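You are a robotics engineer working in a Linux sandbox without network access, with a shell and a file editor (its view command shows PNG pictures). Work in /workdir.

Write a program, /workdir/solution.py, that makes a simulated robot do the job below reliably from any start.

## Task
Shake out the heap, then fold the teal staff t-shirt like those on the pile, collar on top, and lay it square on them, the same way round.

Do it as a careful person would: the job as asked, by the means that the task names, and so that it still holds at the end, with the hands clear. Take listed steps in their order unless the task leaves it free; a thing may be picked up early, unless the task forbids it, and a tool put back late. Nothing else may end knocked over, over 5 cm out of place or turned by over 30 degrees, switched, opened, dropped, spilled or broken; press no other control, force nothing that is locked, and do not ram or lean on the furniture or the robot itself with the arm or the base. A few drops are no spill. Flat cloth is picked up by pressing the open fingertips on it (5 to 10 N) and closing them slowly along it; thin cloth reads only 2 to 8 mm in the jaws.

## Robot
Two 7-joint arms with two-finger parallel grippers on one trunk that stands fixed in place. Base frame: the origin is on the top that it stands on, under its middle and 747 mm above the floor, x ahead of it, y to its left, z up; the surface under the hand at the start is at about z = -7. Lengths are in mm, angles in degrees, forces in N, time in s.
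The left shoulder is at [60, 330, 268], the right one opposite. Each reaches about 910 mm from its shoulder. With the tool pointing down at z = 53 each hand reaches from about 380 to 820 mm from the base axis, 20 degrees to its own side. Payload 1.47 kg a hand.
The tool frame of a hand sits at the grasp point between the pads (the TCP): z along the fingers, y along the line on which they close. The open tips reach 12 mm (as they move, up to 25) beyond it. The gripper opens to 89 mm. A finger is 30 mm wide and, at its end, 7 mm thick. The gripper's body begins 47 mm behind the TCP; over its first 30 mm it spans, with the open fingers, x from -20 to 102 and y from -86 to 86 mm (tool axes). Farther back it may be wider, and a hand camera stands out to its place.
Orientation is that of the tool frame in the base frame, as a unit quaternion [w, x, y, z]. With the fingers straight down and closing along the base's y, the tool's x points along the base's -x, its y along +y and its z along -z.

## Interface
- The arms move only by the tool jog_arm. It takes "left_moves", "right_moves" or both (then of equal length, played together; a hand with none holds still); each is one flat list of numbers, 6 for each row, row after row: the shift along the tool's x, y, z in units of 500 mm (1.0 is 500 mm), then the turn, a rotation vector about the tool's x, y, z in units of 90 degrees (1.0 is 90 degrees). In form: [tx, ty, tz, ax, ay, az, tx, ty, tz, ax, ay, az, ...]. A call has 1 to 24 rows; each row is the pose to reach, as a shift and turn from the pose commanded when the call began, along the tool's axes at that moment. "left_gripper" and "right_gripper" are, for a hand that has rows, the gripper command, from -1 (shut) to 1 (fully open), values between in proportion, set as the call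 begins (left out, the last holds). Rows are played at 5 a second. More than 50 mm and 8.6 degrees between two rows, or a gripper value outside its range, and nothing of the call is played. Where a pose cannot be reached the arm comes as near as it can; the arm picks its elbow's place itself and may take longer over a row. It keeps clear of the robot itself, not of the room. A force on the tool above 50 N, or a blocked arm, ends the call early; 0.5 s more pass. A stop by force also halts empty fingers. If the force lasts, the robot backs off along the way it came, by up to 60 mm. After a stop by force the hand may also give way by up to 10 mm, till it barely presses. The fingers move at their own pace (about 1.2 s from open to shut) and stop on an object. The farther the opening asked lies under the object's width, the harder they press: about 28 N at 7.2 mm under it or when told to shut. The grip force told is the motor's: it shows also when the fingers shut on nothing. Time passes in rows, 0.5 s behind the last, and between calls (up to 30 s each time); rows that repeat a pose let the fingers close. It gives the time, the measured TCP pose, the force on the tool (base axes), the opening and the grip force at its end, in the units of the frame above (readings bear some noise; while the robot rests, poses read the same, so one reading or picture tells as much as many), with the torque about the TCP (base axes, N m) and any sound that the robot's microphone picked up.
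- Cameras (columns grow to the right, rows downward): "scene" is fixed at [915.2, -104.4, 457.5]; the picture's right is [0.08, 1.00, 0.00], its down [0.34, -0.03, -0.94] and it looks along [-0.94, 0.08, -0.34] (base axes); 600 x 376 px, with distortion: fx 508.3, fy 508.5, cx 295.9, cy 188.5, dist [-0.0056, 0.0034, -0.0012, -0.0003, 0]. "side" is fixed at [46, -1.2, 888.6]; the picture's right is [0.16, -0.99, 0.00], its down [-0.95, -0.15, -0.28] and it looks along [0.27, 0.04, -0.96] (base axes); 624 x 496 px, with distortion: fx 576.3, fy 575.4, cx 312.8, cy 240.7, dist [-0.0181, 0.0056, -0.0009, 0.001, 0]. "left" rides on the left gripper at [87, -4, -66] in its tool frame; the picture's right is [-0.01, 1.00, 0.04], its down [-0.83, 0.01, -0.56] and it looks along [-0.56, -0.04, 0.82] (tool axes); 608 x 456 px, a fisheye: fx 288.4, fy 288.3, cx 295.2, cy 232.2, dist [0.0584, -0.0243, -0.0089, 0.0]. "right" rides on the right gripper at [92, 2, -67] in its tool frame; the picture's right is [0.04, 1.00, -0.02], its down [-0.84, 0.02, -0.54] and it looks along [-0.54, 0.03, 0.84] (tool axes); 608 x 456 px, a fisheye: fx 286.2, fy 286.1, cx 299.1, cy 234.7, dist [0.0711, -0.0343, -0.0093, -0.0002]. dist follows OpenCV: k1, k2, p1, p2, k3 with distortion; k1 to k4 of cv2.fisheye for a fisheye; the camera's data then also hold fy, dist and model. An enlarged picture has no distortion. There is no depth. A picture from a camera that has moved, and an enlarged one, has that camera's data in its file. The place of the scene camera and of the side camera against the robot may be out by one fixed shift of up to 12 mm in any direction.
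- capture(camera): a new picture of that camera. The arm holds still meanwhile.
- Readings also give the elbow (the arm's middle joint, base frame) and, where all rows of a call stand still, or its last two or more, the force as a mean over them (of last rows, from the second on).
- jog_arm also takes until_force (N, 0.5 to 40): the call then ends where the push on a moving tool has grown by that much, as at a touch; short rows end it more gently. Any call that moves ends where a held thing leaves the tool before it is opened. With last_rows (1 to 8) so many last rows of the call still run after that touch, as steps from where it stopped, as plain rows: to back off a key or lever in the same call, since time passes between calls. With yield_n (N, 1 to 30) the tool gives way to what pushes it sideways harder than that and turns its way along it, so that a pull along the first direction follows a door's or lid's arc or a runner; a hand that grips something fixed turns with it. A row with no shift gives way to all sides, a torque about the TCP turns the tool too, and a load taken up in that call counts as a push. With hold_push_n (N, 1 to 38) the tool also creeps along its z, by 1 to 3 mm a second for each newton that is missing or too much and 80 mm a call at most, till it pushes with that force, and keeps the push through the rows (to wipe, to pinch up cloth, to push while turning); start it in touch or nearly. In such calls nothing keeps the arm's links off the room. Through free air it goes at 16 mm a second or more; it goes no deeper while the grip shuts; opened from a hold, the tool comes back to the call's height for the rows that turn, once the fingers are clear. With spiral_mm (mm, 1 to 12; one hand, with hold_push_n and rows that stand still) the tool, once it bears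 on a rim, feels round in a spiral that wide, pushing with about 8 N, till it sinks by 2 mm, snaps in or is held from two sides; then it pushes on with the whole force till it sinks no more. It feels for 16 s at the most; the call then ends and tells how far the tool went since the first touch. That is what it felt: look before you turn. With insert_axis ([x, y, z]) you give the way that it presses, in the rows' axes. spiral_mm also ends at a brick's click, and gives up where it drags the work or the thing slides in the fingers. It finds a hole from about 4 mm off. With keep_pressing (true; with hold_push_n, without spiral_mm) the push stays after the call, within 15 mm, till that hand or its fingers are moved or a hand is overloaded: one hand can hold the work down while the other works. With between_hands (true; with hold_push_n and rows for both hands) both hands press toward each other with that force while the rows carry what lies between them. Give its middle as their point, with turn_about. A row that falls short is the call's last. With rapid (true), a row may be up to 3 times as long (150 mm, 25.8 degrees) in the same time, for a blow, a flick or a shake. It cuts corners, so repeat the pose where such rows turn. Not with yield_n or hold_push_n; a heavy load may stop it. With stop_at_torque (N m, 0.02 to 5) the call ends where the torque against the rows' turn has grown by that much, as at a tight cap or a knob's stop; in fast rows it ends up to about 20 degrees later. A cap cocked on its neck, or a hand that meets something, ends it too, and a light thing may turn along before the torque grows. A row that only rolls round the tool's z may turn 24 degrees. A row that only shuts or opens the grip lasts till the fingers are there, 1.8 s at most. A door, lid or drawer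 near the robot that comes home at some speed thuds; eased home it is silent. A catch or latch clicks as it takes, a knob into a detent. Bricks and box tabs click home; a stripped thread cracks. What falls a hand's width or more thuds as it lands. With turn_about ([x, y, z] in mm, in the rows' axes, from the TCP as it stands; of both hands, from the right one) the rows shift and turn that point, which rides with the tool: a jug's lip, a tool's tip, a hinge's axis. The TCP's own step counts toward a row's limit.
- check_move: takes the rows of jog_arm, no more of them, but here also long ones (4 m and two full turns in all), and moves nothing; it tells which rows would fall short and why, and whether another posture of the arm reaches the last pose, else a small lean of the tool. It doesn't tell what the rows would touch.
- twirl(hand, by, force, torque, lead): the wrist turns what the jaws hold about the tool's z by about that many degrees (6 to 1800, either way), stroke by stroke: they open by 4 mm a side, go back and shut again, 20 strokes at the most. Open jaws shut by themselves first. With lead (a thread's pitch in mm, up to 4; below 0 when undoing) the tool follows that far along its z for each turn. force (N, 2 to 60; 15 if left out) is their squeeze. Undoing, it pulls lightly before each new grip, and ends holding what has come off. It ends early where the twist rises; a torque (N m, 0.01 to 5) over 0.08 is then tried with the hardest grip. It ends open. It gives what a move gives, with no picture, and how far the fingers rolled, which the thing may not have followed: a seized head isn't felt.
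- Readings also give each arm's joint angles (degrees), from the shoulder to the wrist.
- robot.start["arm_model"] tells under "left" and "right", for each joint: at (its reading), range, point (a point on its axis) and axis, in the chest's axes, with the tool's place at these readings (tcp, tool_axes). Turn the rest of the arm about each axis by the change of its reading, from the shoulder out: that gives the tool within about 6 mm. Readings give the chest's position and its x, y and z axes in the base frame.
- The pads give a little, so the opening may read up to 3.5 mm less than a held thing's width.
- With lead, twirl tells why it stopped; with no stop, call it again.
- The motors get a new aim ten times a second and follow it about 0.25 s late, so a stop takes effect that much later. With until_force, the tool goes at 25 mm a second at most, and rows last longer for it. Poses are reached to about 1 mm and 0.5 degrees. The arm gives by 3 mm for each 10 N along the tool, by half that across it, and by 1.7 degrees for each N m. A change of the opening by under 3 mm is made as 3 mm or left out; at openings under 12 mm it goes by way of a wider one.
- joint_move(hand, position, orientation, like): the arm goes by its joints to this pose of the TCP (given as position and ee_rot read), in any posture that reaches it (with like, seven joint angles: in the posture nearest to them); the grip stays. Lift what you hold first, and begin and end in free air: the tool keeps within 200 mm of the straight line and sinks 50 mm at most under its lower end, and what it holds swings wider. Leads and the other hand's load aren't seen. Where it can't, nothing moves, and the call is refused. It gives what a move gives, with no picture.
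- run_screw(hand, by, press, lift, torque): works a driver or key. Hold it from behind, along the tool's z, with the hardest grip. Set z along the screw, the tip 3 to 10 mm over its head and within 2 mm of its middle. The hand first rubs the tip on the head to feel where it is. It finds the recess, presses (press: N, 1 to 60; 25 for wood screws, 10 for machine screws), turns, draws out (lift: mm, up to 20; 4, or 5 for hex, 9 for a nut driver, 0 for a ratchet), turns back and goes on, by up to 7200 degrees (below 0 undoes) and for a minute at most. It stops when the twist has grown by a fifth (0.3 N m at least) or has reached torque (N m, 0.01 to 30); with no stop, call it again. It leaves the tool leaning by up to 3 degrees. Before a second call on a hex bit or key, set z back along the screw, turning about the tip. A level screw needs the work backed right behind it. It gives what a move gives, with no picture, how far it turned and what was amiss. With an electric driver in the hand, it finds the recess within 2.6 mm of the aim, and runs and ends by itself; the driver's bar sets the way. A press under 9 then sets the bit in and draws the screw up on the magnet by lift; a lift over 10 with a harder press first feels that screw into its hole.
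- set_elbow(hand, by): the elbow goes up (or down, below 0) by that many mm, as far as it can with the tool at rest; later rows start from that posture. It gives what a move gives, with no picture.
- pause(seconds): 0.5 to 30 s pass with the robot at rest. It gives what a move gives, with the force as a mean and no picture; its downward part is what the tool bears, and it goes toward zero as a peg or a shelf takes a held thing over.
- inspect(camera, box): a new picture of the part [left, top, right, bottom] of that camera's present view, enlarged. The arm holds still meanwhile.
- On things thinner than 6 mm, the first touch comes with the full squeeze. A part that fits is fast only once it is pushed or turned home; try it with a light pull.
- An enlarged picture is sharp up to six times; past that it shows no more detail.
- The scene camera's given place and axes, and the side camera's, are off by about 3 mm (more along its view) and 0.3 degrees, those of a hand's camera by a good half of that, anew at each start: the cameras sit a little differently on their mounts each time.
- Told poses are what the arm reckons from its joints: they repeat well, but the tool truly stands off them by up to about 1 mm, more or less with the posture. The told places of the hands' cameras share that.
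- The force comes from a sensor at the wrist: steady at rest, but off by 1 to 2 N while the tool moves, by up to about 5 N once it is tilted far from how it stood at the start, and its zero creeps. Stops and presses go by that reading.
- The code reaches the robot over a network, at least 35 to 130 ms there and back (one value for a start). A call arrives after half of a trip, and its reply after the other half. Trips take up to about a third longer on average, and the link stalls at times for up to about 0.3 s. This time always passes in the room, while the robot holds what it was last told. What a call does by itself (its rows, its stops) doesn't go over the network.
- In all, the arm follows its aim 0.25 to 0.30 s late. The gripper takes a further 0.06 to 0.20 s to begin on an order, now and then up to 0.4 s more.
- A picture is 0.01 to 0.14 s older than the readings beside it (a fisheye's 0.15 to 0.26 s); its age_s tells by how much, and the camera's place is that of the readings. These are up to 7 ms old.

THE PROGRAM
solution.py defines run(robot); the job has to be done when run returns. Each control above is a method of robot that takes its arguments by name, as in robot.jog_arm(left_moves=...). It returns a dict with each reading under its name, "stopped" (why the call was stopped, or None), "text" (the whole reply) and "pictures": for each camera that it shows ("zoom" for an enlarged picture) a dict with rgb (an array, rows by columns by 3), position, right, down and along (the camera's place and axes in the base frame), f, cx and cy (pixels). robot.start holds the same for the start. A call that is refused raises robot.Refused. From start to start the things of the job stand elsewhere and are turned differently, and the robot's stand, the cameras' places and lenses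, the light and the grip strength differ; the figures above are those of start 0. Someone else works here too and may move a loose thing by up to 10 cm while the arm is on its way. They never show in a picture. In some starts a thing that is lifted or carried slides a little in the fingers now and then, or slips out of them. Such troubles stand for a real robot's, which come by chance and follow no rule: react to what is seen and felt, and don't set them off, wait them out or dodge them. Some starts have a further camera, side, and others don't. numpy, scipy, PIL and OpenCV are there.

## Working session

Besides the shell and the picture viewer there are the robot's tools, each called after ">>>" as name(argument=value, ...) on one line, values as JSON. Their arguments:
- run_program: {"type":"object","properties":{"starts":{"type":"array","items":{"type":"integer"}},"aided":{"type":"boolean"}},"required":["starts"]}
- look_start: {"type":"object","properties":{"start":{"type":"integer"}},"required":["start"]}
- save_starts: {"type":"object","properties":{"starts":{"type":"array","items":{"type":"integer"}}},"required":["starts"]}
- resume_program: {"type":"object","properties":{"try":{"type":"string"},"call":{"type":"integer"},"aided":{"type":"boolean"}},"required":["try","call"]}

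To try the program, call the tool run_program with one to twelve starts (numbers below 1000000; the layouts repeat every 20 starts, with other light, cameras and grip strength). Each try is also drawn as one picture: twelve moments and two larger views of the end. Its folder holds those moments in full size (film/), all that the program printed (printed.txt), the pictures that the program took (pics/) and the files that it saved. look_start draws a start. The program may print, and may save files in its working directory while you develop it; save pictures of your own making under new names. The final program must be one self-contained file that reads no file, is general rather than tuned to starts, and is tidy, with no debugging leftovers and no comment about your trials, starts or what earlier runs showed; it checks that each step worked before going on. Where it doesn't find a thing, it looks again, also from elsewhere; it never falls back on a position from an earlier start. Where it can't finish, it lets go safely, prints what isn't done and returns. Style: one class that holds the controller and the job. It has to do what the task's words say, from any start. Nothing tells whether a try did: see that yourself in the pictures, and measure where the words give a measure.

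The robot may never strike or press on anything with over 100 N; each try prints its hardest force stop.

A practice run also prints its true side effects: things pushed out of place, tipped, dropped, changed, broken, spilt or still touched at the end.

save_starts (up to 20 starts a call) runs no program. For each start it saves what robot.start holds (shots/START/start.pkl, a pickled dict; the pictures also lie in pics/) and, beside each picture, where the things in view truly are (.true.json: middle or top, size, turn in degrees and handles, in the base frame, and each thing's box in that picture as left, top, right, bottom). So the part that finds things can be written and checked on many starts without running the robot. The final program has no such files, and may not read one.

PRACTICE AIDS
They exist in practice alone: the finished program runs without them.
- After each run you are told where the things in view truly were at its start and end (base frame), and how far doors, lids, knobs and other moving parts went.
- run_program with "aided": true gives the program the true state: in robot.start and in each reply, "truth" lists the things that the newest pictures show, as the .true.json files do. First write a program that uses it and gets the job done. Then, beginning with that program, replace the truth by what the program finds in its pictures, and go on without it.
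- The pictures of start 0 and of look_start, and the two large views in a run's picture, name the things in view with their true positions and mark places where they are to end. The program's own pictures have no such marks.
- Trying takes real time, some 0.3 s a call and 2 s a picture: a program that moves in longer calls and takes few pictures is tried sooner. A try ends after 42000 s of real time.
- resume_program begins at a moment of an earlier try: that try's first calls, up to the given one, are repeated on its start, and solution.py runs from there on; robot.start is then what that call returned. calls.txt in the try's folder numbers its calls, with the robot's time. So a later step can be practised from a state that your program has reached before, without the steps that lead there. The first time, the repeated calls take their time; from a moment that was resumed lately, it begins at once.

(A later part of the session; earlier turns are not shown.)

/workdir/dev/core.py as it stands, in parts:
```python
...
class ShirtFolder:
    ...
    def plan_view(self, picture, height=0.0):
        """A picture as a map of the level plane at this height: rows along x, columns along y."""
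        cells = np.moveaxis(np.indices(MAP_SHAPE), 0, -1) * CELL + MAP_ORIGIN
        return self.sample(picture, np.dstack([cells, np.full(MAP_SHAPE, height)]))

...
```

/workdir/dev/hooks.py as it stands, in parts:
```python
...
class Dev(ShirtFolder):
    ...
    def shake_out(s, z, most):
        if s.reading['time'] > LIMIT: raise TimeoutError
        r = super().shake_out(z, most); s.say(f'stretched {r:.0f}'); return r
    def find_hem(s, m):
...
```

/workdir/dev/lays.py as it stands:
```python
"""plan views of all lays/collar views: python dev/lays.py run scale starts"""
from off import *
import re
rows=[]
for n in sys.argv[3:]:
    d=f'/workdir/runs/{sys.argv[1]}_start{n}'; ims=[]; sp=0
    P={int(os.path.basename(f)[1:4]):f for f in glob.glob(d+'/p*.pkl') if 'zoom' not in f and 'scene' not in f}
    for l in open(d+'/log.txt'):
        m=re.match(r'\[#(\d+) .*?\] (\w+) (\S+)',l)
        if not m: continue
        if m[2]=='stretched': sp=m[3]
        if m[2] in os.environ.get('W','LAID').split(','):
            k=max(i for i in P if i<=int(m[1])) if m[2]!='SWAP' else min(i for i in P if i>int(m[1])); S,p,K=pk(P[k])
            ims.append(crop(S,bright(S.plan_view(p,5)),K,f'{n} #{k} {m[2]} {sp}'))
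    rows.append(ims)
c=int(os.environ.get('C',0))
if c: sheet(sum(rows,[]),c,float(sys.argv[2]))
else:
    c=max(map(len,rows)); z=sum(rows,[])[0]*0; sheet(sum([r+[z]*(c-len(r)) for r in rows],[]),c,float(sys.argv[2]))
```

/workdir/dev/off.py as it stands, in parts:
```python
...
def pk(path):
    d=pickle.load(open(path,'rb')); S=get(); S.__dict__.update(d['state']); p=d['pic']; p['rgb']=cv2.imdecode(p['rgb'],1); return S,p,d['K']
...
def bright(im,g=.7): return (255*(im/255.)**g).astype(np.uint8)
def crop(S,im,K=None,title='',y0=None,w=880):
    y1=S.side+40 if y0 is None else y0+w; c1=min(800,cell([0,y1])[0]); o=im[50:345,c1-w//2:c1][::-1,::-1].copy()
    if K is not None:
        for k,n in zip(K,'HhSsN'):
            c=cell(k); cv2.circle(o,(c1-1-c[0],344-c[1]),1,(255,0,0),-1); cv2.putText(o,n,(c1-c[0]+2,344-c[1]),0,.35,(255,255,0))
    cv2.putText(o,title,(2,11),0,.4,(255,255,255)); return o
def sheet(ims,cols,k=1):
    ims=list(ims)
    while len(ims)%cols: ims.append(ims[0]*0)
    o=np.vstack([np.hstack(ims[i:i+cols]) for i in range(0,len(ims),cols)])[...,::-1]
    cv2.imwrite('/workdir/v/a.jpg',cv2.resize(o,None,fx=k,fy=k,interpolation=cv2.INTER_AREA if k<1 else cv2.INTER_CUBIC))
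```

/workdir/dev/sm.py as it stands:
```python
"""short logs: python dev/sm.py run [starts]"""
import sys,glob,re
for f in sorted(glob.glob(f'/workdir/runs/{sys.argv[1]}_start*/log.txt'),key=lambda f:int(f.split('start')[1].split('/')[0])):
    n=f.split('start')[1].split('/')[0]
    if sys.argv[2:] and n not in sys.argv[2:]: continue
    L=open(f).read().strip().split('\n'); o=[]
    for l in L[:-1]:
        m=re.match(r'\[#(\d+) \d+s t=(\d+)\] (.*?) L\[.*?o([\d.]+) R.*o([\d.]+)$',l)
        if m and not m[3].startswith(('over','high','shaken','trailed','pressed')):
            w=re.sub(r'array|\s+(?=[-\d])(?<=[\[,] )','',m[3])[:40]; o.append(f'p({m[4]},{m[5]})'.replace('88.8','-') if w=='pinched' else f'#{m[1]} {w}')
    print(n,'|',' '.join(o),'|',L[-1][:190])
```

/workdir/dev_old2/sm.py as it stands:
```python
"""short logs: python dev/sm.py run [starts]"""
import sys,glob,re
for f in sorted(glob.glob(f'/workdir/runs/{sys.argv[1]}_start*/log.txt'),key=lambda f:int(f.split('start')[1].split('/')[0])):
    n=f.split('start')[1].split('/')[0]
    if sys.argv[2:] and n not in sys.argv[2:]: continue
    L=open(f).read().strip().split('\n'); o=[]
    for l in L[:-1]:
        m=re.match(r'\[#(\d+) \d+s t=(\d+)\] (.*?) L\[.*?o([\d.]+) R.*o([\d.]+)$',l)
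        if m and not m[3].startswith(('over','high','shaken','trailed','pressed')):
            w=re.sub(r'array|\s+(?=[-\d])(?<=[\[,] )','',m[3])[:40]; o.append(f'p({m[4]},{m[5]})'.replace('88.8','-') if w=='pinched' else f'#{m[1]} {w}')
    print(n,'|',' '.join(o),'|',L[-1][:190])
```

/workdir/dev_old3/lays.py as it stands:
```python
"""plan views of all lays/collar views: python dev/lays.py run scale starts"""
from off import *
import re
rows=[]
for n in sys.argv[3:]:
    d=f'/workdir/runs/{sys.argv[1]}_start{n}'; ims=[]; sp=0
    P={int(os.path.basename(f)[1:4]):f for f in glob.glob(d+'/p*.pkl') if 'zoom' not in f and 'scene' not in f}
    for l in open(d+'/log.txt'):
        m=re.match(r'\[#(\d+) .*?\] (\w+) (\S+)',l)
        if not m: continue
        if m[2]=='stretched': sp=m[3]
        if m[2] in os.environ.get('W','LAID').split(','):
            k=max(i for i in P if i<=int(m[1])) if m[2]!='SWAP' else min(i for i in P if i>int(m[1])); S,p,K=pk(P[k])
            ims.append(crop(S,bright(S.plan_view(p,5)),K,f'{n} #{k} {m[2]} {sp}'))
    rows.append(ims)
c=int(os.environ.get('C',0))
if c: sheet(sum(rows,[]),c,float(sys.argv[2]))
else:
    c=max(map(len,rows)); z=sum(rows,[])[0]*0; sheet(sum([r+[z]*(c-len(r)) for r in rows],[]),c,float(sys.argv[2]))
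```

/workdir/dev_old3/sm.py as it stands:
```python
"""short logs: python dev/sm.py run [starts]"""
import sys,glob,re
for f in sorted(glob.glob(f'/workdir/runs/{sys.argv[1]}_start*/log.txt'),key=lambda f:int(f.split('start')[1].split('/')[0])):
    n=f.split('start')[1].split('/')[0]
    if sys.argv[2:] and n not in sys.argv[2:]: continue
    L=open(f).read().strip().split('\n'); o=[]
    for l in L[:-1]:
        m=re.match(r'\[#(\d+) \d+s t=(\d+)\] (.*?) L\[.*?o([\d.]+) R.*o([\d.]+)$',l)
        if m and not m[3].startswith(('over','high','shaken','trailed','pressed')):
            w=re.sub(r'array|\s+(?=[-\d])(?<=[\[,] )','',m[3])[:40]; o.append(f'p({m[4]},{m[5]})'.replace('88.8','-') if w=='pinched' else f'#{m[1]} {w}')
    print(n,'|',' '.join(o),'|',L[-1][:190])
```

>>> run_program(starts=[60,69,63,64,65,67,68,70,71,75,76,73], aided=true)

```text
start 60: the program ran to its end; ended at 296 s after 119 calls; force stops 0; side effects: staff tee is still touched; picture: runs/015_start60/film.png
truly, at the start (base frame, mm): teal staff t-shirt middle [278.0, -43.0, 32.0], its own corners (two of the hem, then the upper outer ends) [[282.0, 49.0, -5.0], [319.0, -49.0, -5.0], [163.0, 23.0, 7.0], [355.0, 30.0, -6.0]], the middle of its top edge [271.0, -162.0, -2.0], 13% lying open; folded teal t-shirt middle [374.0, -372.0, 29.0]; folded teal t-shirt middle [379.0, -379.0, 11.0]; shirt board middle [378.0, -377.0, -3.0], turned 76.0 degrees
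truly, at the end (base frame, mm): teal staff t-shirt middle [228.0, -96.0, 27.0], its own corners (two of the hem, then the upper outer ends) [[222.0, 318.0, 87.0], [260.0, 44.0, -5.0], [234.0, -357.0, 68.0], [357.0, -127.0, -6.0]], the middle of its top edge [225.0, -344.0, 89.0], 23% lying open; folded teal t-shirt middle [375.0, -371.0, 29.0]; shirt board middle [378.0, -377.0, -3.0], turned 76.0 degrees; folded teal t-shirt middle [379.0, -379.0, 10.0]
Setback: stopped in row 9 (right hand): the held thing left the tool; the commanded pose is now the measured one.

start 69: the program ran to its end; ended at 299 s after 120 calls; force stops 0; side effects: staff tee is still touched; picture: runs/015_start69/film.png
truly, at the start (base frame, mm): teal staff t-shirt middle [240.0, -63.0, 42.0], its own corners (two of the hem, then the upper outer ends) [[251.0, -156.0, 2.0], [222.0, -53.0, 0.0], [368.0, -139.0, 10.0], [183.0, -133.0, -1.0]], the middle of its top edge [268.0, 47.0, 3.0], 12% lying open; folded teal t-shirt middle [389.0, -449.0, 34.0]; folded teal t-shirt middle [396.0, -454.0, 15.0]; shirt board middle [394.0, -453.0, 2.0], turned 95.0 degrees
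truly, at the end (base frame, mm): teal staff t-shirt middle [215.0, 61.0, 20.0], its own corners (two of the hem, then the upper outer ends) [[320.0, -290.0, 2.0], [175.0, -245.0, 0.0], [254.0, 263.0, -1.0], [275.0, 163.0, -1.0]], the middle of its top edge [213.0, 313.0, 36.0], 28% lying open; folded teal t-shirt middle [389.0, -449.0, 34.0]; shirt board middle [394.0, -453.0, 2.0], turned 95.0 degrees; folded teal t-shirt middle [396.0, -454.0, 15.0]; orange plug middle [258.0, -648.0, 9.0], turned 92.0 degrees; blue plug middle [232.0, -667.0, 9.0], turned 92.0 degrees; green plug middle [246.0, -684.0, 9.0], turned 92.0 degrees; yellow plug middle [209.0, -704.0, 9.0], turned 92.0 degrees; red plug middle [233.0, -721.0, 9.0], turned 92.0 degrees
Setback: stopped in row 17 (right hand): the held thing left the tool; the commanded pose is now the measured one.

start 63: the program ran to its end; ended at 281 s after 120 calls; force stops 0; side effects: staff tee is still touched; picture: runs/015_start63/film.png
truly, at the start (base frame, mm): teal staff t-shirt middle [299.0, 49.0, 32.0], its own corners (two of the hem, then the upper outer ends) [[298.0, 99.0, -6.0], [312.0, -7.0, -6.0], [167.0, 128.0, -6.0], [362.0, 66.0, -6.0]], the middle of its top edge [191.0, 17.0, -6.0], 14% lying open; folded teal t-shirt middle [333.0, -317.0, 29.0]; folded teal t-shirt middle [339.0, -323.0, 10.0]; shirt board middle [337.0, -321.0, -3.0], turned 88.0 degrees
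truly, at the end (base frame, mm): teal staff t-shirt middle [248.0, 24.0, 24.0], its own corners (two of the hem, then the upper outer ends) [[388.0, -150.0, 9.0], [375.0, 254.0, 1.0], [266.0, 322.0, 69.0], [217.0, -297.0, 68.0]], the middle of its top edge [207.0, 25.0, -1.0], 33% lying open; folded teal t-shirt middle [333.0, -317.0, 28.0]; shirt board middle [337.0, -321.0, -3.0], turned 88.0 degrees; folded teal t-shirt middle [339.0, -323.0, 10.0]
Setback: the front of the collar doesn't show.

start 64: the program ran to its end; ended at 236 s after 97 calls; force stops 0; side effects: none; picture: runs/015_start64/film.png
truly, at the start (base frame, mm): teal staff t-shirt middle [300.0, 123.0, 35.0], its own corners (two of the hem, then the upper outer ends) [[297.0, 217.0, -5.0], [318.0, 111.0, -7.0], [179.0, 209.0, 3.0], [363.0, 189.0, -8.0]], the middle of its top edge [263.0, 15.0, -4.0], 12% lying open; folded teal t-shirt middle [337.0, -216.0, 27.0]; folded teal t-shirt middle [343.0, -222.0, 8.0]; shirt board middle [341.0, -220.0, -5.0], turned 88.0 degrees
truly, at the end (base frame, mm): teal staff t-shirt middle [355.0, -215.0, 52.0], its own corners (two of the hem, then the upper outer ends) [[190.0, -268.0, 38.0], [217.0, -189.0, 38.0], [328.0, -259.0, 59.0], [310.0, -184.0, 38.0]], the middle of its top edge [189.0, -209.0, 46.0], 26% lying open
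The shirt lies folded on the pile.

start 65: the program ran to its end; ended at 317 s after 127 calls; force stops 0; side effects: staff tee is still touched; picture: runs/015_start65/film.png
truly, at the start (base frame, mm): teal staff t-shirt middle [263.0, 171.0, 36.0], its own corners (two of the hem, then the upper outer ends) [[272.0, 268.0, 0.0], [310.0, 161.0, 0.0], [158.0, 235.0, 12.0], [352.0, 233.0, -1.0]], the middle of its top edge [261.0, 44.0, 3.0], 14% lying open; folded teal t-shirt middle [356.0, -216.0, 35.0]; folded teal t-shirt middle [362.0, -222.0, 16.0]; shirt board middle [361.0, -220.0, 2.0], turned 84.0 degrees
truly, at the end (base frame, mm): teal staff t-shirt middle [393.0, -10.0, 100.0], its own corners (two of the hem, then the upper outer ends) [[439.0, -116.0, 464.0], [404.0, -153.0, 53.0], [507.0, 212.0, 7.0], [346.0, 56.0, 14.0]], the middle of its top edge [388.0, 178.0, 29.0], 17% lying open; folded teal t-shirt middle [357.0, -216.0, 34.0]; shirt board middle [361.0, -220.0, 2.0], turned 84.0 degrees; folded teal t-shirt middle [362.0, -222.0, 16.0]
Setback: stopped in row 10 (left hand): the held thing left the tool; the commanded pose is now the measured one.
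Setback: stopped in row 9 (right hand): the held thing left the tool; the commanded pose is now the measured one.

start 67: the program ran to its end; ended at 286 s after 113 calls; force stops 0; side effects: staff tee is still touched; picture: runs/015_start67/film.png
truly, at the start (base frame, mm): teal staff t-shirt middle [248.0, 117.0, 42.0], its own corners (two of the hem, then the upper outer ends) [[252.0, 23.0, 2.0], [230.0, 128.0, 0.0], [369.0, 31.0, 10.0], [186.0, 51.0, -1.0]], the middle of its top edge [285.0, 224.0, 3.0], 12% lying open; folded teal t-shirt middle [362.0, -194.0, 34.0]; folded teal t-shirt middle [368.0, -200.0, 15.0]; shirt board middle [366.0, -198.0, 2.0], turned 87.0 degrees
truly, at the end (base frame, mm): teal staff t-shirt middle [241.0, 146.0, 24.0], its own corners (two of the hem, then the upper outer ends) [[274.0, -13.0, 6.0], [293.0, -164.0, 63.0], [353.0, 12.0, -1.0], [258.0, 478.0, 83.0]], the middle of its top edge [227.0, 352.0, 0.0], 33% lying open; folded teal t-shirt middle [362.0, -194.0, 34.0]; shirt board middle [366.0, -198.0, 2.0], turned 87.0 degrees; folded teal t-shirt middle [368.0, -200.0, 15.0]

start 68: the program ran to its end; ended at 288 s after 113 calls; force stops 0; side effects: staff tee is still touched; picture: runs/015_start68/film.png
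truly, at the start (base frame, mm): teal staff t-shirt middle [195.0, 172.0, 42.0], its own corners (two of the hem, then the upper outer ends) [[209.0, 79.0, 1.0], [176.0, 181.0, -1.0], [325.0, 101.0, 10.0], [140.0, 100.0, -1.0]], the middle of its top edge [219.0, 283.0, 2.0], 12% lying open; folded teal t-shirt middle [351.0, -177.0, 34.0]; folded teal t-shirt middle [358.0, -182.0, 15.0]; shirt board middle [356.0, -180.0, 2.0], turned 94.0 degrees
truly, at the end (base frame, mm): teal staff t-shirt middle [303.0, 309.0, 13.0], its own corners (two of the hem, then the upper outer ends) [[242.0, 460.0, 53.0], [254.0, 134.0, 92.0], [412.0, 113.0, -1.0], [345.0, 512.0, -1.0]], the middle of its top edge [514.0, 308.0, 0.0], 45% lying open; folded teal t-shirt middle [351.0, -177.0, 34.0]; folded teal t-shirt middle [358.0, -182.0, 15.0]; shirt board middle [356.0, -180.0, 2.0], turned 94.0 degrees

start 70: the program ran to its end; ended at 303 s after 125 calls; force stops 0; side effects: staff tee is still touched; picture: runs/015_start70/film.png
truly, at the start (base frame, mm): teal staff t-shirt middle [298.0, 110.0, 30.0], its own corners (two of the hem, then the upper outer ends) [[295.0, 205.0, -6.0], [237.0, 178.0, -8.0], [174.0, 190.0, 2.0], [360.0, 168.0, -8.0]], the middle of its top edge [258.0, -4.0, -5.0], 14% lying open; folded teal t-shirt middle [345.0, -224.0, 27.0]; folded teal t-shirt middle [350.0, -231.0, 8.0]; shirt board middle [349.0, -229.0, -5.0], turned 78.0 degrees
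truly, at the end (base frame, mm): teal staff t-shirt middle [437.0, 233.0, 4.0], its own corners (two of the hem, then the upper outer ends) [[277.0, 463.0, 79.0], [383.0, 164.0, 38.0], [500.0, -6.0, -4.0], [505.0, 493.0, -8.0]], the middle of its top edge [638.0, 203.0, -39.0], 45% lying open; folded teal t-shirt middle [345.0, -224.0, 27.0]; folded teal t-shirt middle [350.0, -231.0, 8.0]; shirt board middle [349.0, -229.0, -5.0], turned 78.0 degrees

start 71: the program ran to its end; ended at 270 s after 115 calls; force stops 0; side effects: none; picture: runs/015_start71/film.png
truly, at the start (base frame, mm): teal staff t-shirt middle [293.0, 133.0, 41.0], its own corners (two of the hem, then the upper outer ends) [[289.0, 226.0, 1.0], [311.0, 121.0, -1.0], [171.0, 217.0, 9.0], [355.0, 199.0, -2.0]], the middle of its top edge [258.0, 25.0, 2.0], 12% lying open; folded teal t-shirt middle [373.0, -242.0, 33.0]; folded teal t-shirt middle [379.0, -248.0, 14.0]; shirt board middle [377.0, -246.0, 1.0], turned 87.0 degrees
truly, at the end (base frame, mm): teal staff t-shirt middle [390.0, -245.0, 56.0], its own corners (two of the hem, then the upper outer ends) [[230.0, -293.0, 44.0], [268.0, -236.0, 45.0], [350.0, -302.0, 52.0], [354.0, -193.0, 44.0]], the middle of its top edge [220.0, -218.0, 45.0], 26% lying open
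The shirt lies folded on the pile.

start 75: the program ran to its end; ended at 275 s after 111 calls; force stops 0; side effects: staff tee is still touched; picture: runs/015_start75/film.png
truly, at the start (base frame, mm): teal staff t-shirt middle [236.0, 154.0, 43.0], its own corners (two of the hem, then the upper outer ends) [[249.0, 61.0, 2.0], [217.0, 163.0, 0.0], [366.0, 81.0, 10.0], [181.0, 82.0, 0.0]], the middle of its top edge [261.0, 265.0, 3.0], 12% lying open; folded teal t-shirt middle [382.0, -198.0, 35.0]; folded teal t-shirt middle [388.0, -203.0, 16.0]; shirt board middle [387.0, -201.0, 3.0], turned 89.0 degrees
truly, at the end (base frame, mm): teal staff t-shirt middle [265.0, 219.0, 18.0], its own corners (two of the hem, then the upper outer ends) [[220.0, 540.0, 11.0], [248.0, 556.0, 0.0], [504.0, 121.0, 0.0], [275.0, 7.0, 19.0]], the middle of its top edge [275.0, -6.0, 12.0], 37% lying open; folded teal t-shirt middle [382.0, -197.0, 35.0]; folded teal t-shirt middle [388.0, -203.0, 16.0]; shirt board middle [387.0, -201.0, 3.0], turned 89.0 degrees; orange plug middle [270.0, -431.0, 10.0], turned 93.0 degrees
Setback: the shirt didn't halve to the pile's length.

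start 76: the program ran to its end; ended at 309 s after 124 calls; force stops 0; side effects: none; picture: runs/015_start76/film.png
truly, at the start (base frame, mm): teal staff t-shirt middle [283.0, 141.0, 32.0], its own corners (two of the hem, then the upper outer ends) [[266.0, 267.0, -4.0], [192.0, 215.0, -4.0], [154.0, 217.0, 3.0], [341.0, 210.0, -7.0]], the middle of its top edge [251.0, 27.0, -4.0], 13% lying open; folded teal t-shirt middle [350.0, -220.0, 28.0]; folded teal t-shirt middle [358.0, -223.0, 9.0]; shirt board middle [356.0, -222.0, -4.0], turned 110.0 degrees
truly, at the end (base frame, mm): teal staff t-shirt middle [392.0, 85.0, 15.0], its own corners (two of the hem, then the upper outer ends) [[210.0, -74.0, -4.0], [413.0, 263.0, -7.0], [431.0, 329.0, -7.0], [289.0, -140.0, 39.0]], the middle of its top edge [211.0, 142.0, -6.0], 45% lying open
Setback: stopped in row 8 (left hand): the held thing left the tool; the commanded pose is now the measured one.
Setback: the halved shirt didn't stay square.

start 73: the program ran to its end; ended at 289 s after 120 calls; force stops 0; side effects: staff tee is still touched; picture: runs/015_start73/film.png
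truly, at the start (base frame, mm): teal staff t-shirt middle [264.0, 192.0, 34.0], its own corners (two of the hem, then the upper outer ends) [[263.0, 269.0, -7.0], [284.0, 156.0, -6.0], [119.0, 181.0, -6.0], [331.0, 239.0, -8.0]], the middle of its top edge [230.0, 61.0, -4.0], 14% lying open; folded teal t-shirt middle [337.0, -201.0, 28.0]; folded teal t-shirt middle [343.0, -207.0, 9.0]; shirt board middle [342.0, -205.0, -4.0], turned 87.0 degrees
truly, at the end (base frame, mm): teal staff t-shirt middle [264.0, 230.0, 19.0], its own corners (two of the hem, then the upper outer ends) [[361.0, 8.0, -5.0], [365.0, 451.0, 4.0], [280.0, 480.0, 76.0], [241.0, -97.0, 41.0]], the middle of its top edge [268.0, 229.0, 8.0], 26% lying open; folded teal t-shirt middle [338.0, -201.0, 27.0]; shirt board middle [342.0, -205.0, -4.0], turned 87.0 degrees; folded teal t-shirt middle [343.0, -207.0, 9.0]
Setback: the shirt didn't halve to the pile's length.
```

```bash
cd /workdir; sed -i "s/\[:40\]; o.append/[:60]; o.append/" dev/sm.py; python dev/sm.py 015 | sed 's/stretched /s/g; s/LAID False/L-/g; s/LAID True/HEM/g' | cut -c1-1100
```

```text
60 | #8 PILEMOVED [-1. -4.] -0.5 p(7.3,88.9) #14 hang 538 p(4.5,4.5) #23 hang 751 p(5.2,3.8) #30 s682 #36 L- p(4.9,3.8) #42 s645 #48 L- p(3.8,2.8) #54 s493 #59 L- p(3.5,4.9) #66 s682 #71 L- p(4.5,4.5) #77 s633 #82 L- p(3.5,3.8) #86 TROUBLE stopped in row 9 (right hand): the held thing left t #95 hang 762 p(3.1,11.5) #103 hang 731 p(4.9,10.5) #110 s682 #116 L- p(4.5,4.5) | [#119 7873s t=296] TimeoutError() L[251,274,111] F[0.7,0.5,-1.3] o4.5 R[334,-140,26] F[-0.2,0.3,5.5] o4.5
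63 | #8 PILEMOVED [-2. -1.] -0.2 p(12.0,-) #14 hang 449 p(9.6,4.8) #23 hang 713 p(5.6,4.0) #31 s682 #37 L- p(5.2,3.2) #44 s419 #47 COLLAR ([606.0,163.0], False) true [580. 231.] True p(3.2,4.4) #53 HALVED [344. 438.] #59 TURNED None #59 TROUBLE the front of the collar doesn't show p(9.2,88.4) #70 hang 520 p(8.4,4.4) #79 hang 794 p(4.4,4.0) #87 s682 #93 L- p(4.0,4.0) #99 s521 #104 L- p(5.6,3.6) #112 s667 #117 L- p(5.2,4.4) | [#120 8291s t=281] TimeoutError() L[250,361,111] F[-0.2,-0.8,-0.2] o5.2 R[367,-88,28] F[-0.3,1.0,5.8] o4.4
64 | #8 PILEMOVED [-2.  1.] 0.1 p(9.6,-) #14 hang 510 p(7.9,3.6) #23 hang 700 p(5.0,3.6) #30 s675 #36 HEM p(3.6,6.9) #43 s429 #50 COLLAR ([600.0,266.0], True) true [599. 257.] True #50 SWAP x p(6.9,4.3) #60 s427 #67 COLLAR ([584.0,292.0], False) true [590. 295.] False p(5.9,4.0) #73 HALVED [315. 455.] p(6.9,6.3) #84 TURNED (128,360) #93 DRAPED x | [#97 6573s t=235] DONE L[450,269,490] F[0.2,0.4,-0.2] o88.8 R[450,-199,490] F[-0.4,0.4,0.1] o88.8
65 | #8 PILEMOVED [-1.  1.] 0.2 p(1.9,-) #14 hang 652 p(1.9,3.6) #22 hang 662 p(6.8,3.1) #29 s631 #35 L- p(4.3,4.8) #41 s417 #43 COLLAR None true [394. 467.] False #48 L- p(7.2,2.4) #52 TROUBLE stopped in row 10 (left hand): the held thing left t #59 hang 630 p(6.8,2.4) #67 hang 728 p(6.0,2.9) #74 s682 #79 L- p(5.2,4.3) #85 s592 #90 L- p(4.8,4.0) #96 s607 #101 L- p(4.0,7.2) #105 TROUBLE stopped in row 9 (right hand): the held thing left t #114 hang 614 p(4.0,3.6) #123 hang 712 p(4.8,3.6) | [#127 8639s t=317] TimeoutError() L[504,202,26] F[0.8,-0.9,6.1] o4.8 R[416,-132,489] F[-0.3,0.2,-0.7] o3.6
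67 | #8 PILEMOVED [-2.  1.] 0.1 p(6.9,-) #14 hang 731 p(6.9,6.0) #22 hang None #24 hang 695 p(3.6,4.8) #31 s622 #37 L- p(3.6,2.4) #43 s328 #48 L- p(3.6,2.4) #55 s593 #60 L- p(1.5,4.5) #66 s470 #70 COLLAR None true [508.  79.] True #75 L- p(7.2,1.5) #81 s477 #83 COLLAR None true [342. 378.] False #88 L- p(4.8,3.6) #94 s525 #99 L- p(4.5,3.3) #105 s672 #110 L- p(4.5,3.9) | [#113 7967s t=286] TimeoutError() L[252,474,112] F[-0.1,0.7,-0.1] o4.5 R[328,27,29] F[-0.1,-1.3,6.1] o3.9
68 | #8 PILEMOVED [0. 3.] 0.5 p(7.2,-) #14 hang 758 p(6.7,8.0) #22 hang 776 p(3.5,6.7) #29 s683 #35 L- p(3.5,4.0) #41 s682 #46 HEM p(4.5,7.7) #53 s435 #58 COLLAR ([552.0,266.0], True) true [550. 263.] False #58 SWAP x p(6.7,5.6) #69 s427 #74 COLLAR ([564.0,281.0], True) true [554. 320.] True #74 SWAP x p(7.2,6.1) #84 s411 #89 COLLAR ([546.0,287.0], True) true [547. 252.] False #89 SWAP x p(6.4,5.1) #100 s413 #104 COLLAR None true [530. 285.] True #110 L- p(5.1,4.5) | [#113 7348s t=288] TimeoutError() L[531,219,26] F[-1.0,0.9,7.3] o5.1 R[251,101,110] F[0.1,-0.0,-0.1] o4.5
69 | #8 PILEMOVED [-2. -4.] -0.8 p(5.9,88.9) #14 hang 729 p(5.5,6.2) #22 hang 694 p(4.3,5.5) #29 s649 #36 L- p(4.3,3.1) #42 s390 #45 TROUBLE stopped in row 17 (right hand): the held thing left  #54 hang 744 p(3.5,3.9) #62 hang 768 p(6.6,3.9) #69 s682 #75 L- p(6.2,3.9) #81 s522 #86 HEM p(3.1,3.9) #93 s449 #99 COLLAR None true [610.  50.] False #105 L- p(3.9,3.5) #112 s609 #117 L- p(3.5,4.7) | [#120 7732s t=299] TimeoutError() L[251,292,110] F[0.1,-0.6,0.1] o3.5 R[289,-285,28] F[0.4,0.4,5.3] o4.7
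70 | #8 PILEMOVED [-3.  1.] -0.0 p(8.4,-) #14 hang 495 p(6.5,4.3) #23 hang 722 p(4.1,4.3) #30 s668 #36 L- p(3.5,3.5) #42 s682 #47 L- p(6.8,3.2) #53 s500 #58 L- p(6.5,4.1) #65 s615 #70 L- p(3.5,4.1) #76 s505 #81 L- p(3.5,6.5) #87 s682 #92 L- p(4.1,5.9) #98 s611 #103 HEM p(2.7,3.2) #111 s442 #117 COLLAR None true [618. 247.] True #122 L- p(2.7,4.3) | [#125 8481s t=303] TimeoutError() L[249,456,111] F[-0.1,-0.4,-0.4] o2.7 R[587,104,27] F[-0.5,-0.2,5.9] o4.3
71 | #8 PILEMOVED [-1.  1.] -0.0 p(8.1,-) #14 hang 512 p(7.3,7.6) #23 hang 715 p(5.9,6.7) #31 s682 #37 L- p(5.6,3.6) #43 s436 #45 COLLAR None true [353. 432.] True #50 L- p(3.9,3.1) #57 s564 #62 L- p(3.9,4.5) #70 s682 #75 HEM p(4.8,6.7) #82 s424 #87 COLLAR ([571.0,234.0], False) true [564. 199.] False p(7.3,5.9) #93 HALVED [320. 458.] p(7.3,5.3) #103 TURNED (128,351) #111 DRAPED x | [#115 7397s t=270] DONE L[450,251,490] F[0.3,0.2,0.0] o88.8 R[451,-231,490] F[0.0,-0.8,0.1] o88.8
73 | #8 PILEMOVED [-1.  1.] 0.2 p(2.3,-) #14 hang 746 p(2.1,4.8) #22 hang 642 p(6.4,4.8) #29 s618 #35 L- p(5.3,2.3) #41 s456 #43 COLLAR None true [419. 485.] True #48 L- p(4.4,2.1) #54 s440 #59 COLLAR ([564.0,226.0], False) true [508. 160.] True #63 HALVED None #63 TROUBLE the shirt didn't halve to the pile's length p(4.4,-) #74 hang 729 p(4.4,5.5) #82 hang 684 p(4.8,5.5) #89 s682 #94 L- p(4.8,5.3) #100 s546 #105 L- p(7.1,4.8) #112 s650 #117 L- p(6.9,4.4) | [#120 7626s t=289] TimeoutError() L[254,523,111] F[-0.6,0.5,0.4] o6.9 R[338,49,26] F[-1.3,0.9,7.0] o4.4
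75 | #8 PILEMOVED [1. 1.] 0.2 p(7.6,88.7) #14 hang 756 p(7.2,7.2) #22 hang 710 p(5.1,6.8) #29 s682 #35 L- p(5.1,4.0) #41 s644 #46 HEM p(3.2,3.6) #53 s461 #60 COLLAR ([572.0,286.0], False) true [565. 274.] False #64 HALVED None #64 TROUBLE the shirt didn't halve to the pile's length p(6.5,88.7) #75 hang 580 p(5.1,4.8) #84 hang 706 p(6.1,4.4) #91 s682 #97 L- p(5.5,4.0) #103 s541 #108 L- p(4.0,3.6) | [#111 7273s t=275] TimeoutError() L[499,97,26] F[0.3,0.6,6.0] o4.0 R[251,-6,111] F[-0.0,-0.3,-0.4] o3.6
76 | #8 PILEMOVED [-1.  2.] 0.4 p(6.5,88.7) #14 hang 700 p(4.7,4.0) #22 hang 755 p(7.1,4.0) #30 s682 #36 L- p(6.8,4.0) #42 s608 #47 L- p(6.5,3.1) #53 s495 #58 L- p(4.7,4.0) #65 s585 #70 L- p(3.7,4.0) #74 TROUBLE stopped in row 8 (left hand): the held thing left th #81 hang 613 p(3.7,4.0) #89 hang 760 p(3.1,4.3) #96 s682 #101 L- p(2.8,4.0) #107 s450 #112 COLLAR ([570.0,246.0], False) true [573. 224.] False p(6.8,4.7) #118 HALVED [330. 437.] #124 TURNED None #124 TROUBLE the halved shirt didn't stay square | [#124 8576s t=309] TimeoutError() L[430,171,490] F[0.4,0.1,0.2] o88.7 R[449,-214,489] F[0.1,0.3,0.1] o88.7
```

```bash
cd /workdir; C=6 python dev/lays.py 015 .72 60 63 64 65 67
```

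```text
(no output)
```

View /workdir/v/a.jpg

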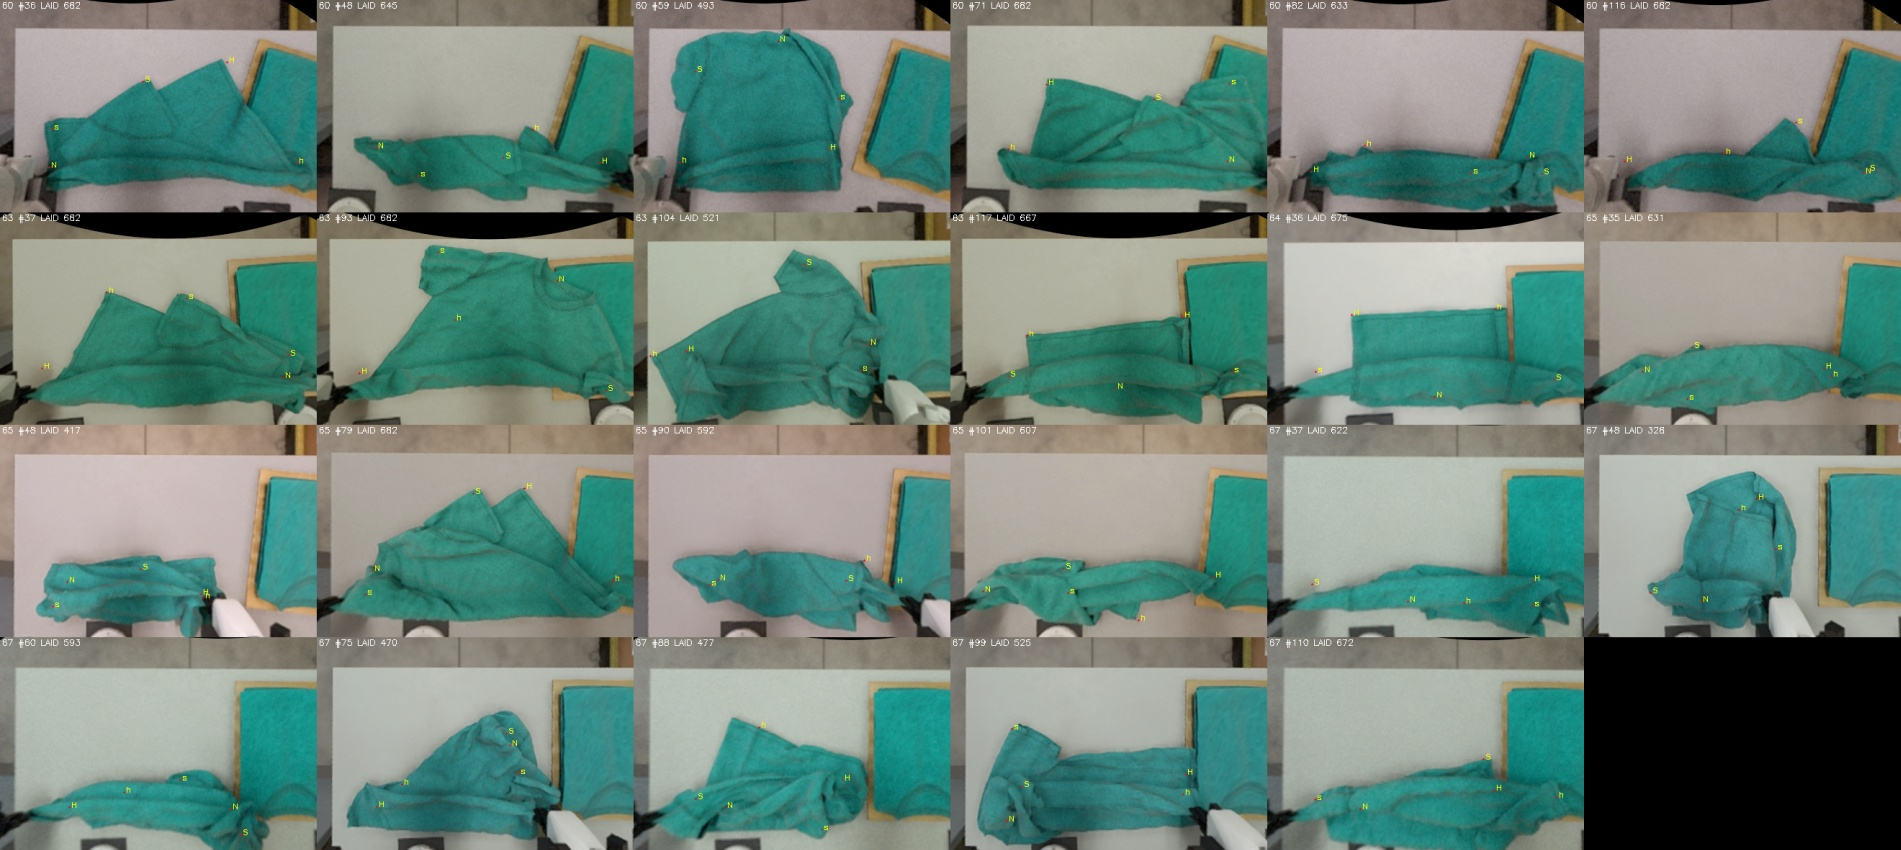

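```bash
cd /workdir; C=6 python dev/lays.py 015 .72 68 69 70 71 73 75 76
```

```text
(no output)
```

View /workdir/v/a.jpg

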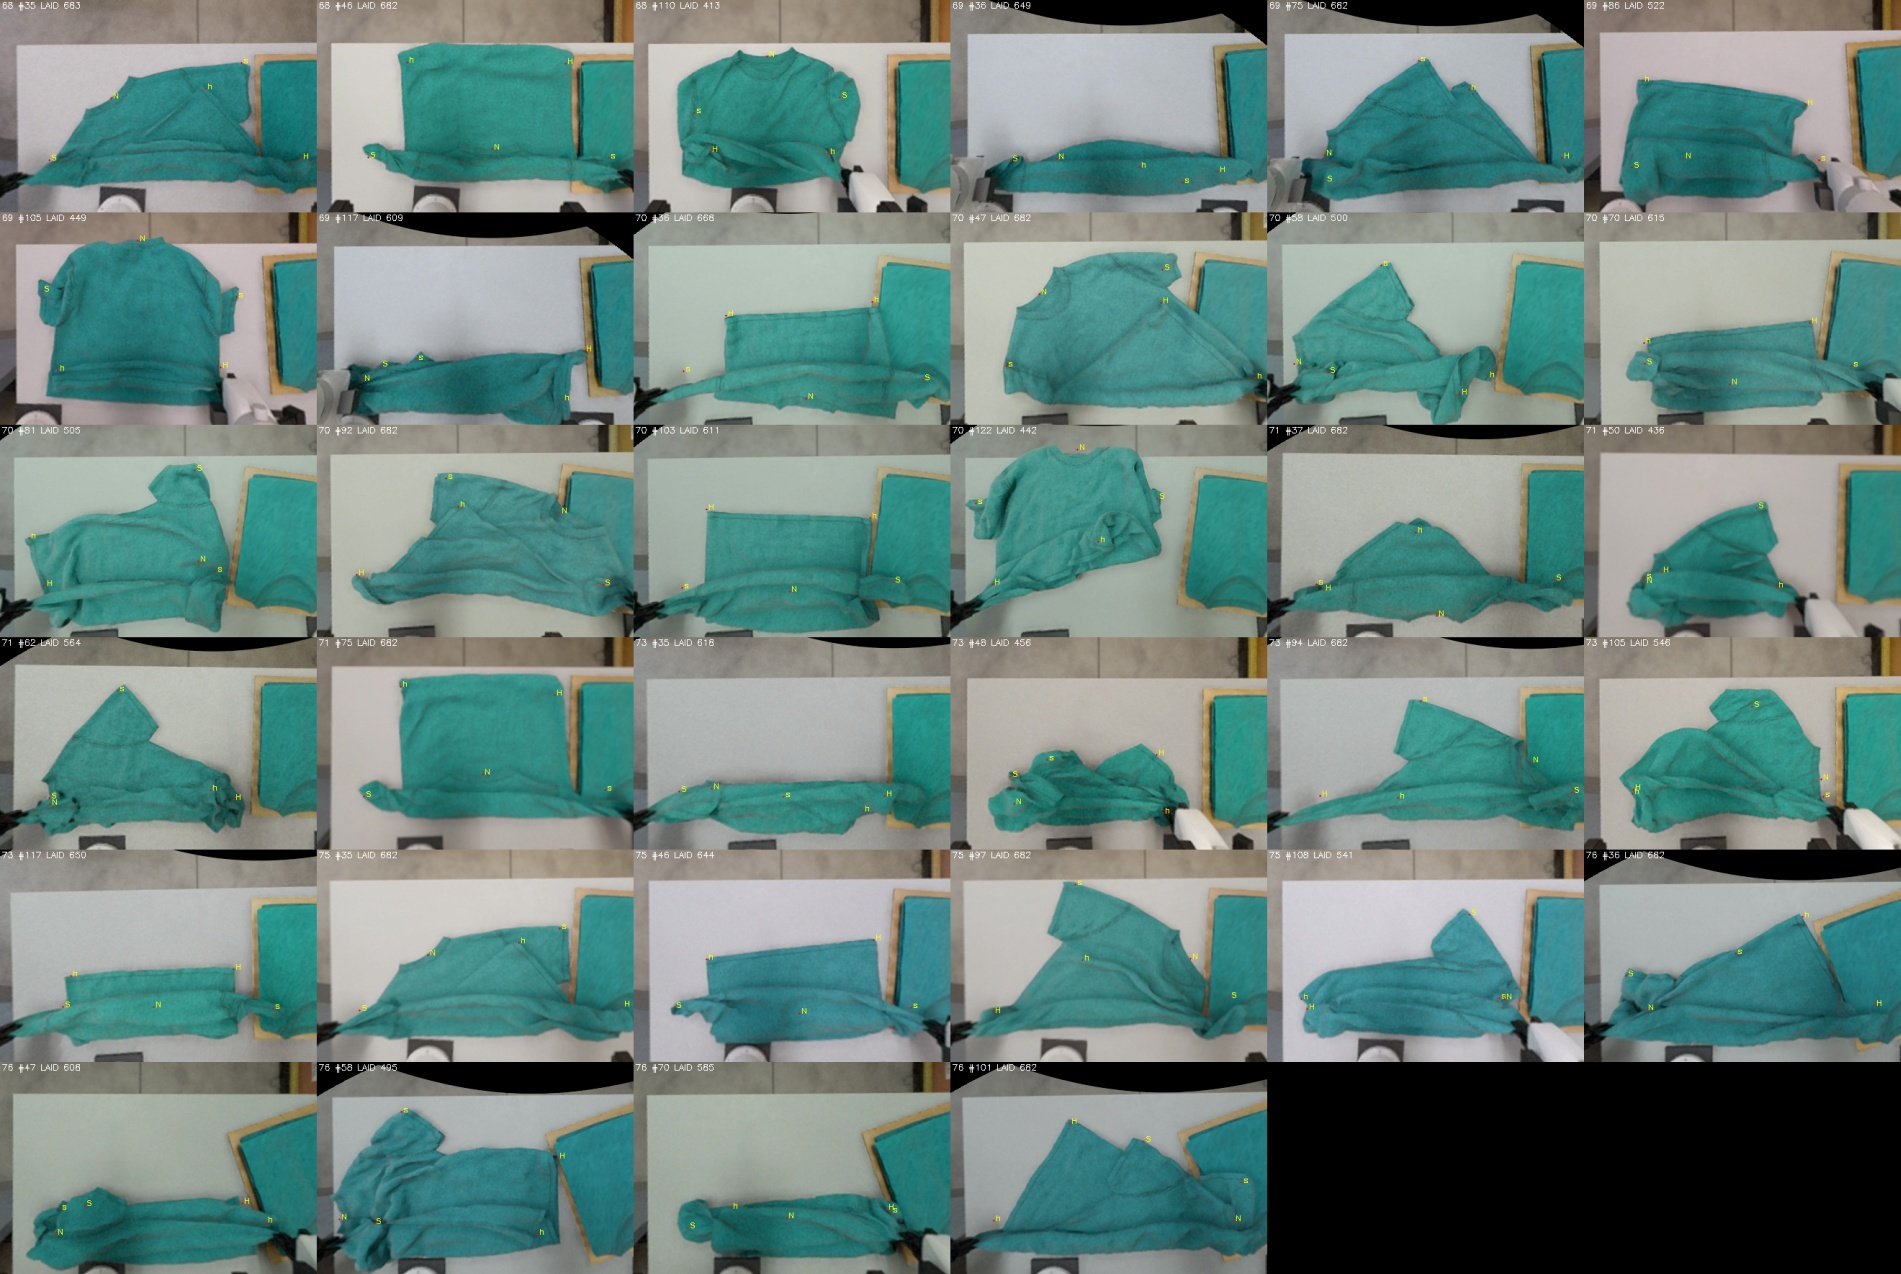

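```bash
cd /workdir; grep -h -B2 "COLLAR (" runs/015_start*/log.txt | grep -E "seam|COLLAR" | cut -c1-100; cat > /tmp/t.py <<'EOF'
import sys; sys.path.insert(0,'/workdir/dev')
from off import *
ims=[]
for f in sorted(glob.glob('/workdir/runs/015_start*/p*_right.pkl')):
    S,p,K=pk(f)
    if S.jaws=={'left':0,'right':0} and abs(S.pose['right'][0][2]-480)<8 and abs(S.pose['left'][0][2]-480)<8:
        ims.append(crop(S,bright(S.plan_view(p,4)),K,f[-17:-10]+f' x{S.pose["right"][0][0]+190-S.front:.0f} N{K[4,0]-S.front:.0f},{K[4,2]:.0f}')[:230])
sheet(ims,6,.72)
EOF
python /tmp/t.py
```

```text
   seam 1.95 [606. 163.   4.]
[#47 2773s t=111] COLLAR ([606.0, 163.0], False) true [580. 231.] True L[407,381,479] F[-0.1,-2.7,-0
   seam 4.95 [600. 266.   4.]
[#50 3009s t=121] COLLAR ([600.0, 266.0], True) true [599. 257.] True L[393,485,480] F[-0.3,-2.1,-0.
   seam 1.58 [584. 292.   4.]
[#67 4304s t=168] COLLAR ([584.0, 292.0], False) true [590. 295.] False L[401,484,479] F[-0.4,-2.2,-
   seam 3.26 [552. 266.   4.]
[#58 3507s t=142] COLLAR ([552.0, 266.0], True) true [550. 263.] False L[471,509,479] F[-0.1,-1.3,-0
   seam 3.39 [564. 281.   4.]
[#74 4535s t=184] COLLAR ([564.0, 281.0], True) true [554. 320.] True L[478,503,480] F[0.2,-0.5,-0.6
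   seam 4.13 [546. 287.   4.]
[#89 5894s t=224] COLLAR ([546.0, 287.0], True) true [547. 252.] False L[426,496,480] F[-0.1,-2.2,-0
   seam 1.93 [571. 234.   4.]
[#87 5901s t=209] COLLAR ([571.0, 234.0], False) true [564. 199.] False L[367,464,480] F[0.2,-1.5,-0
   seam 2.62 [564. 226.   4.]
[#59 3042s t=140] COLLAR ([564.0, 226.0], False) true [508. 160.] True L[441,524,480] F[-0.2,-1.1,-0
   seam 1.77 [572. 286.   4.]
[#60 3694s t=151] COLLAR ([572.0, 286.0], False) true [565. 274.] False L[331,503,481] F[0.2,-1.6,-0
   seam 1.72 [570. 246.   4.]
[#112 8218s t=280] COLLAR ([570.0, 246.0], False) true [573. 224.] False L[361,495,480] F[0.1,-1.4,-
```

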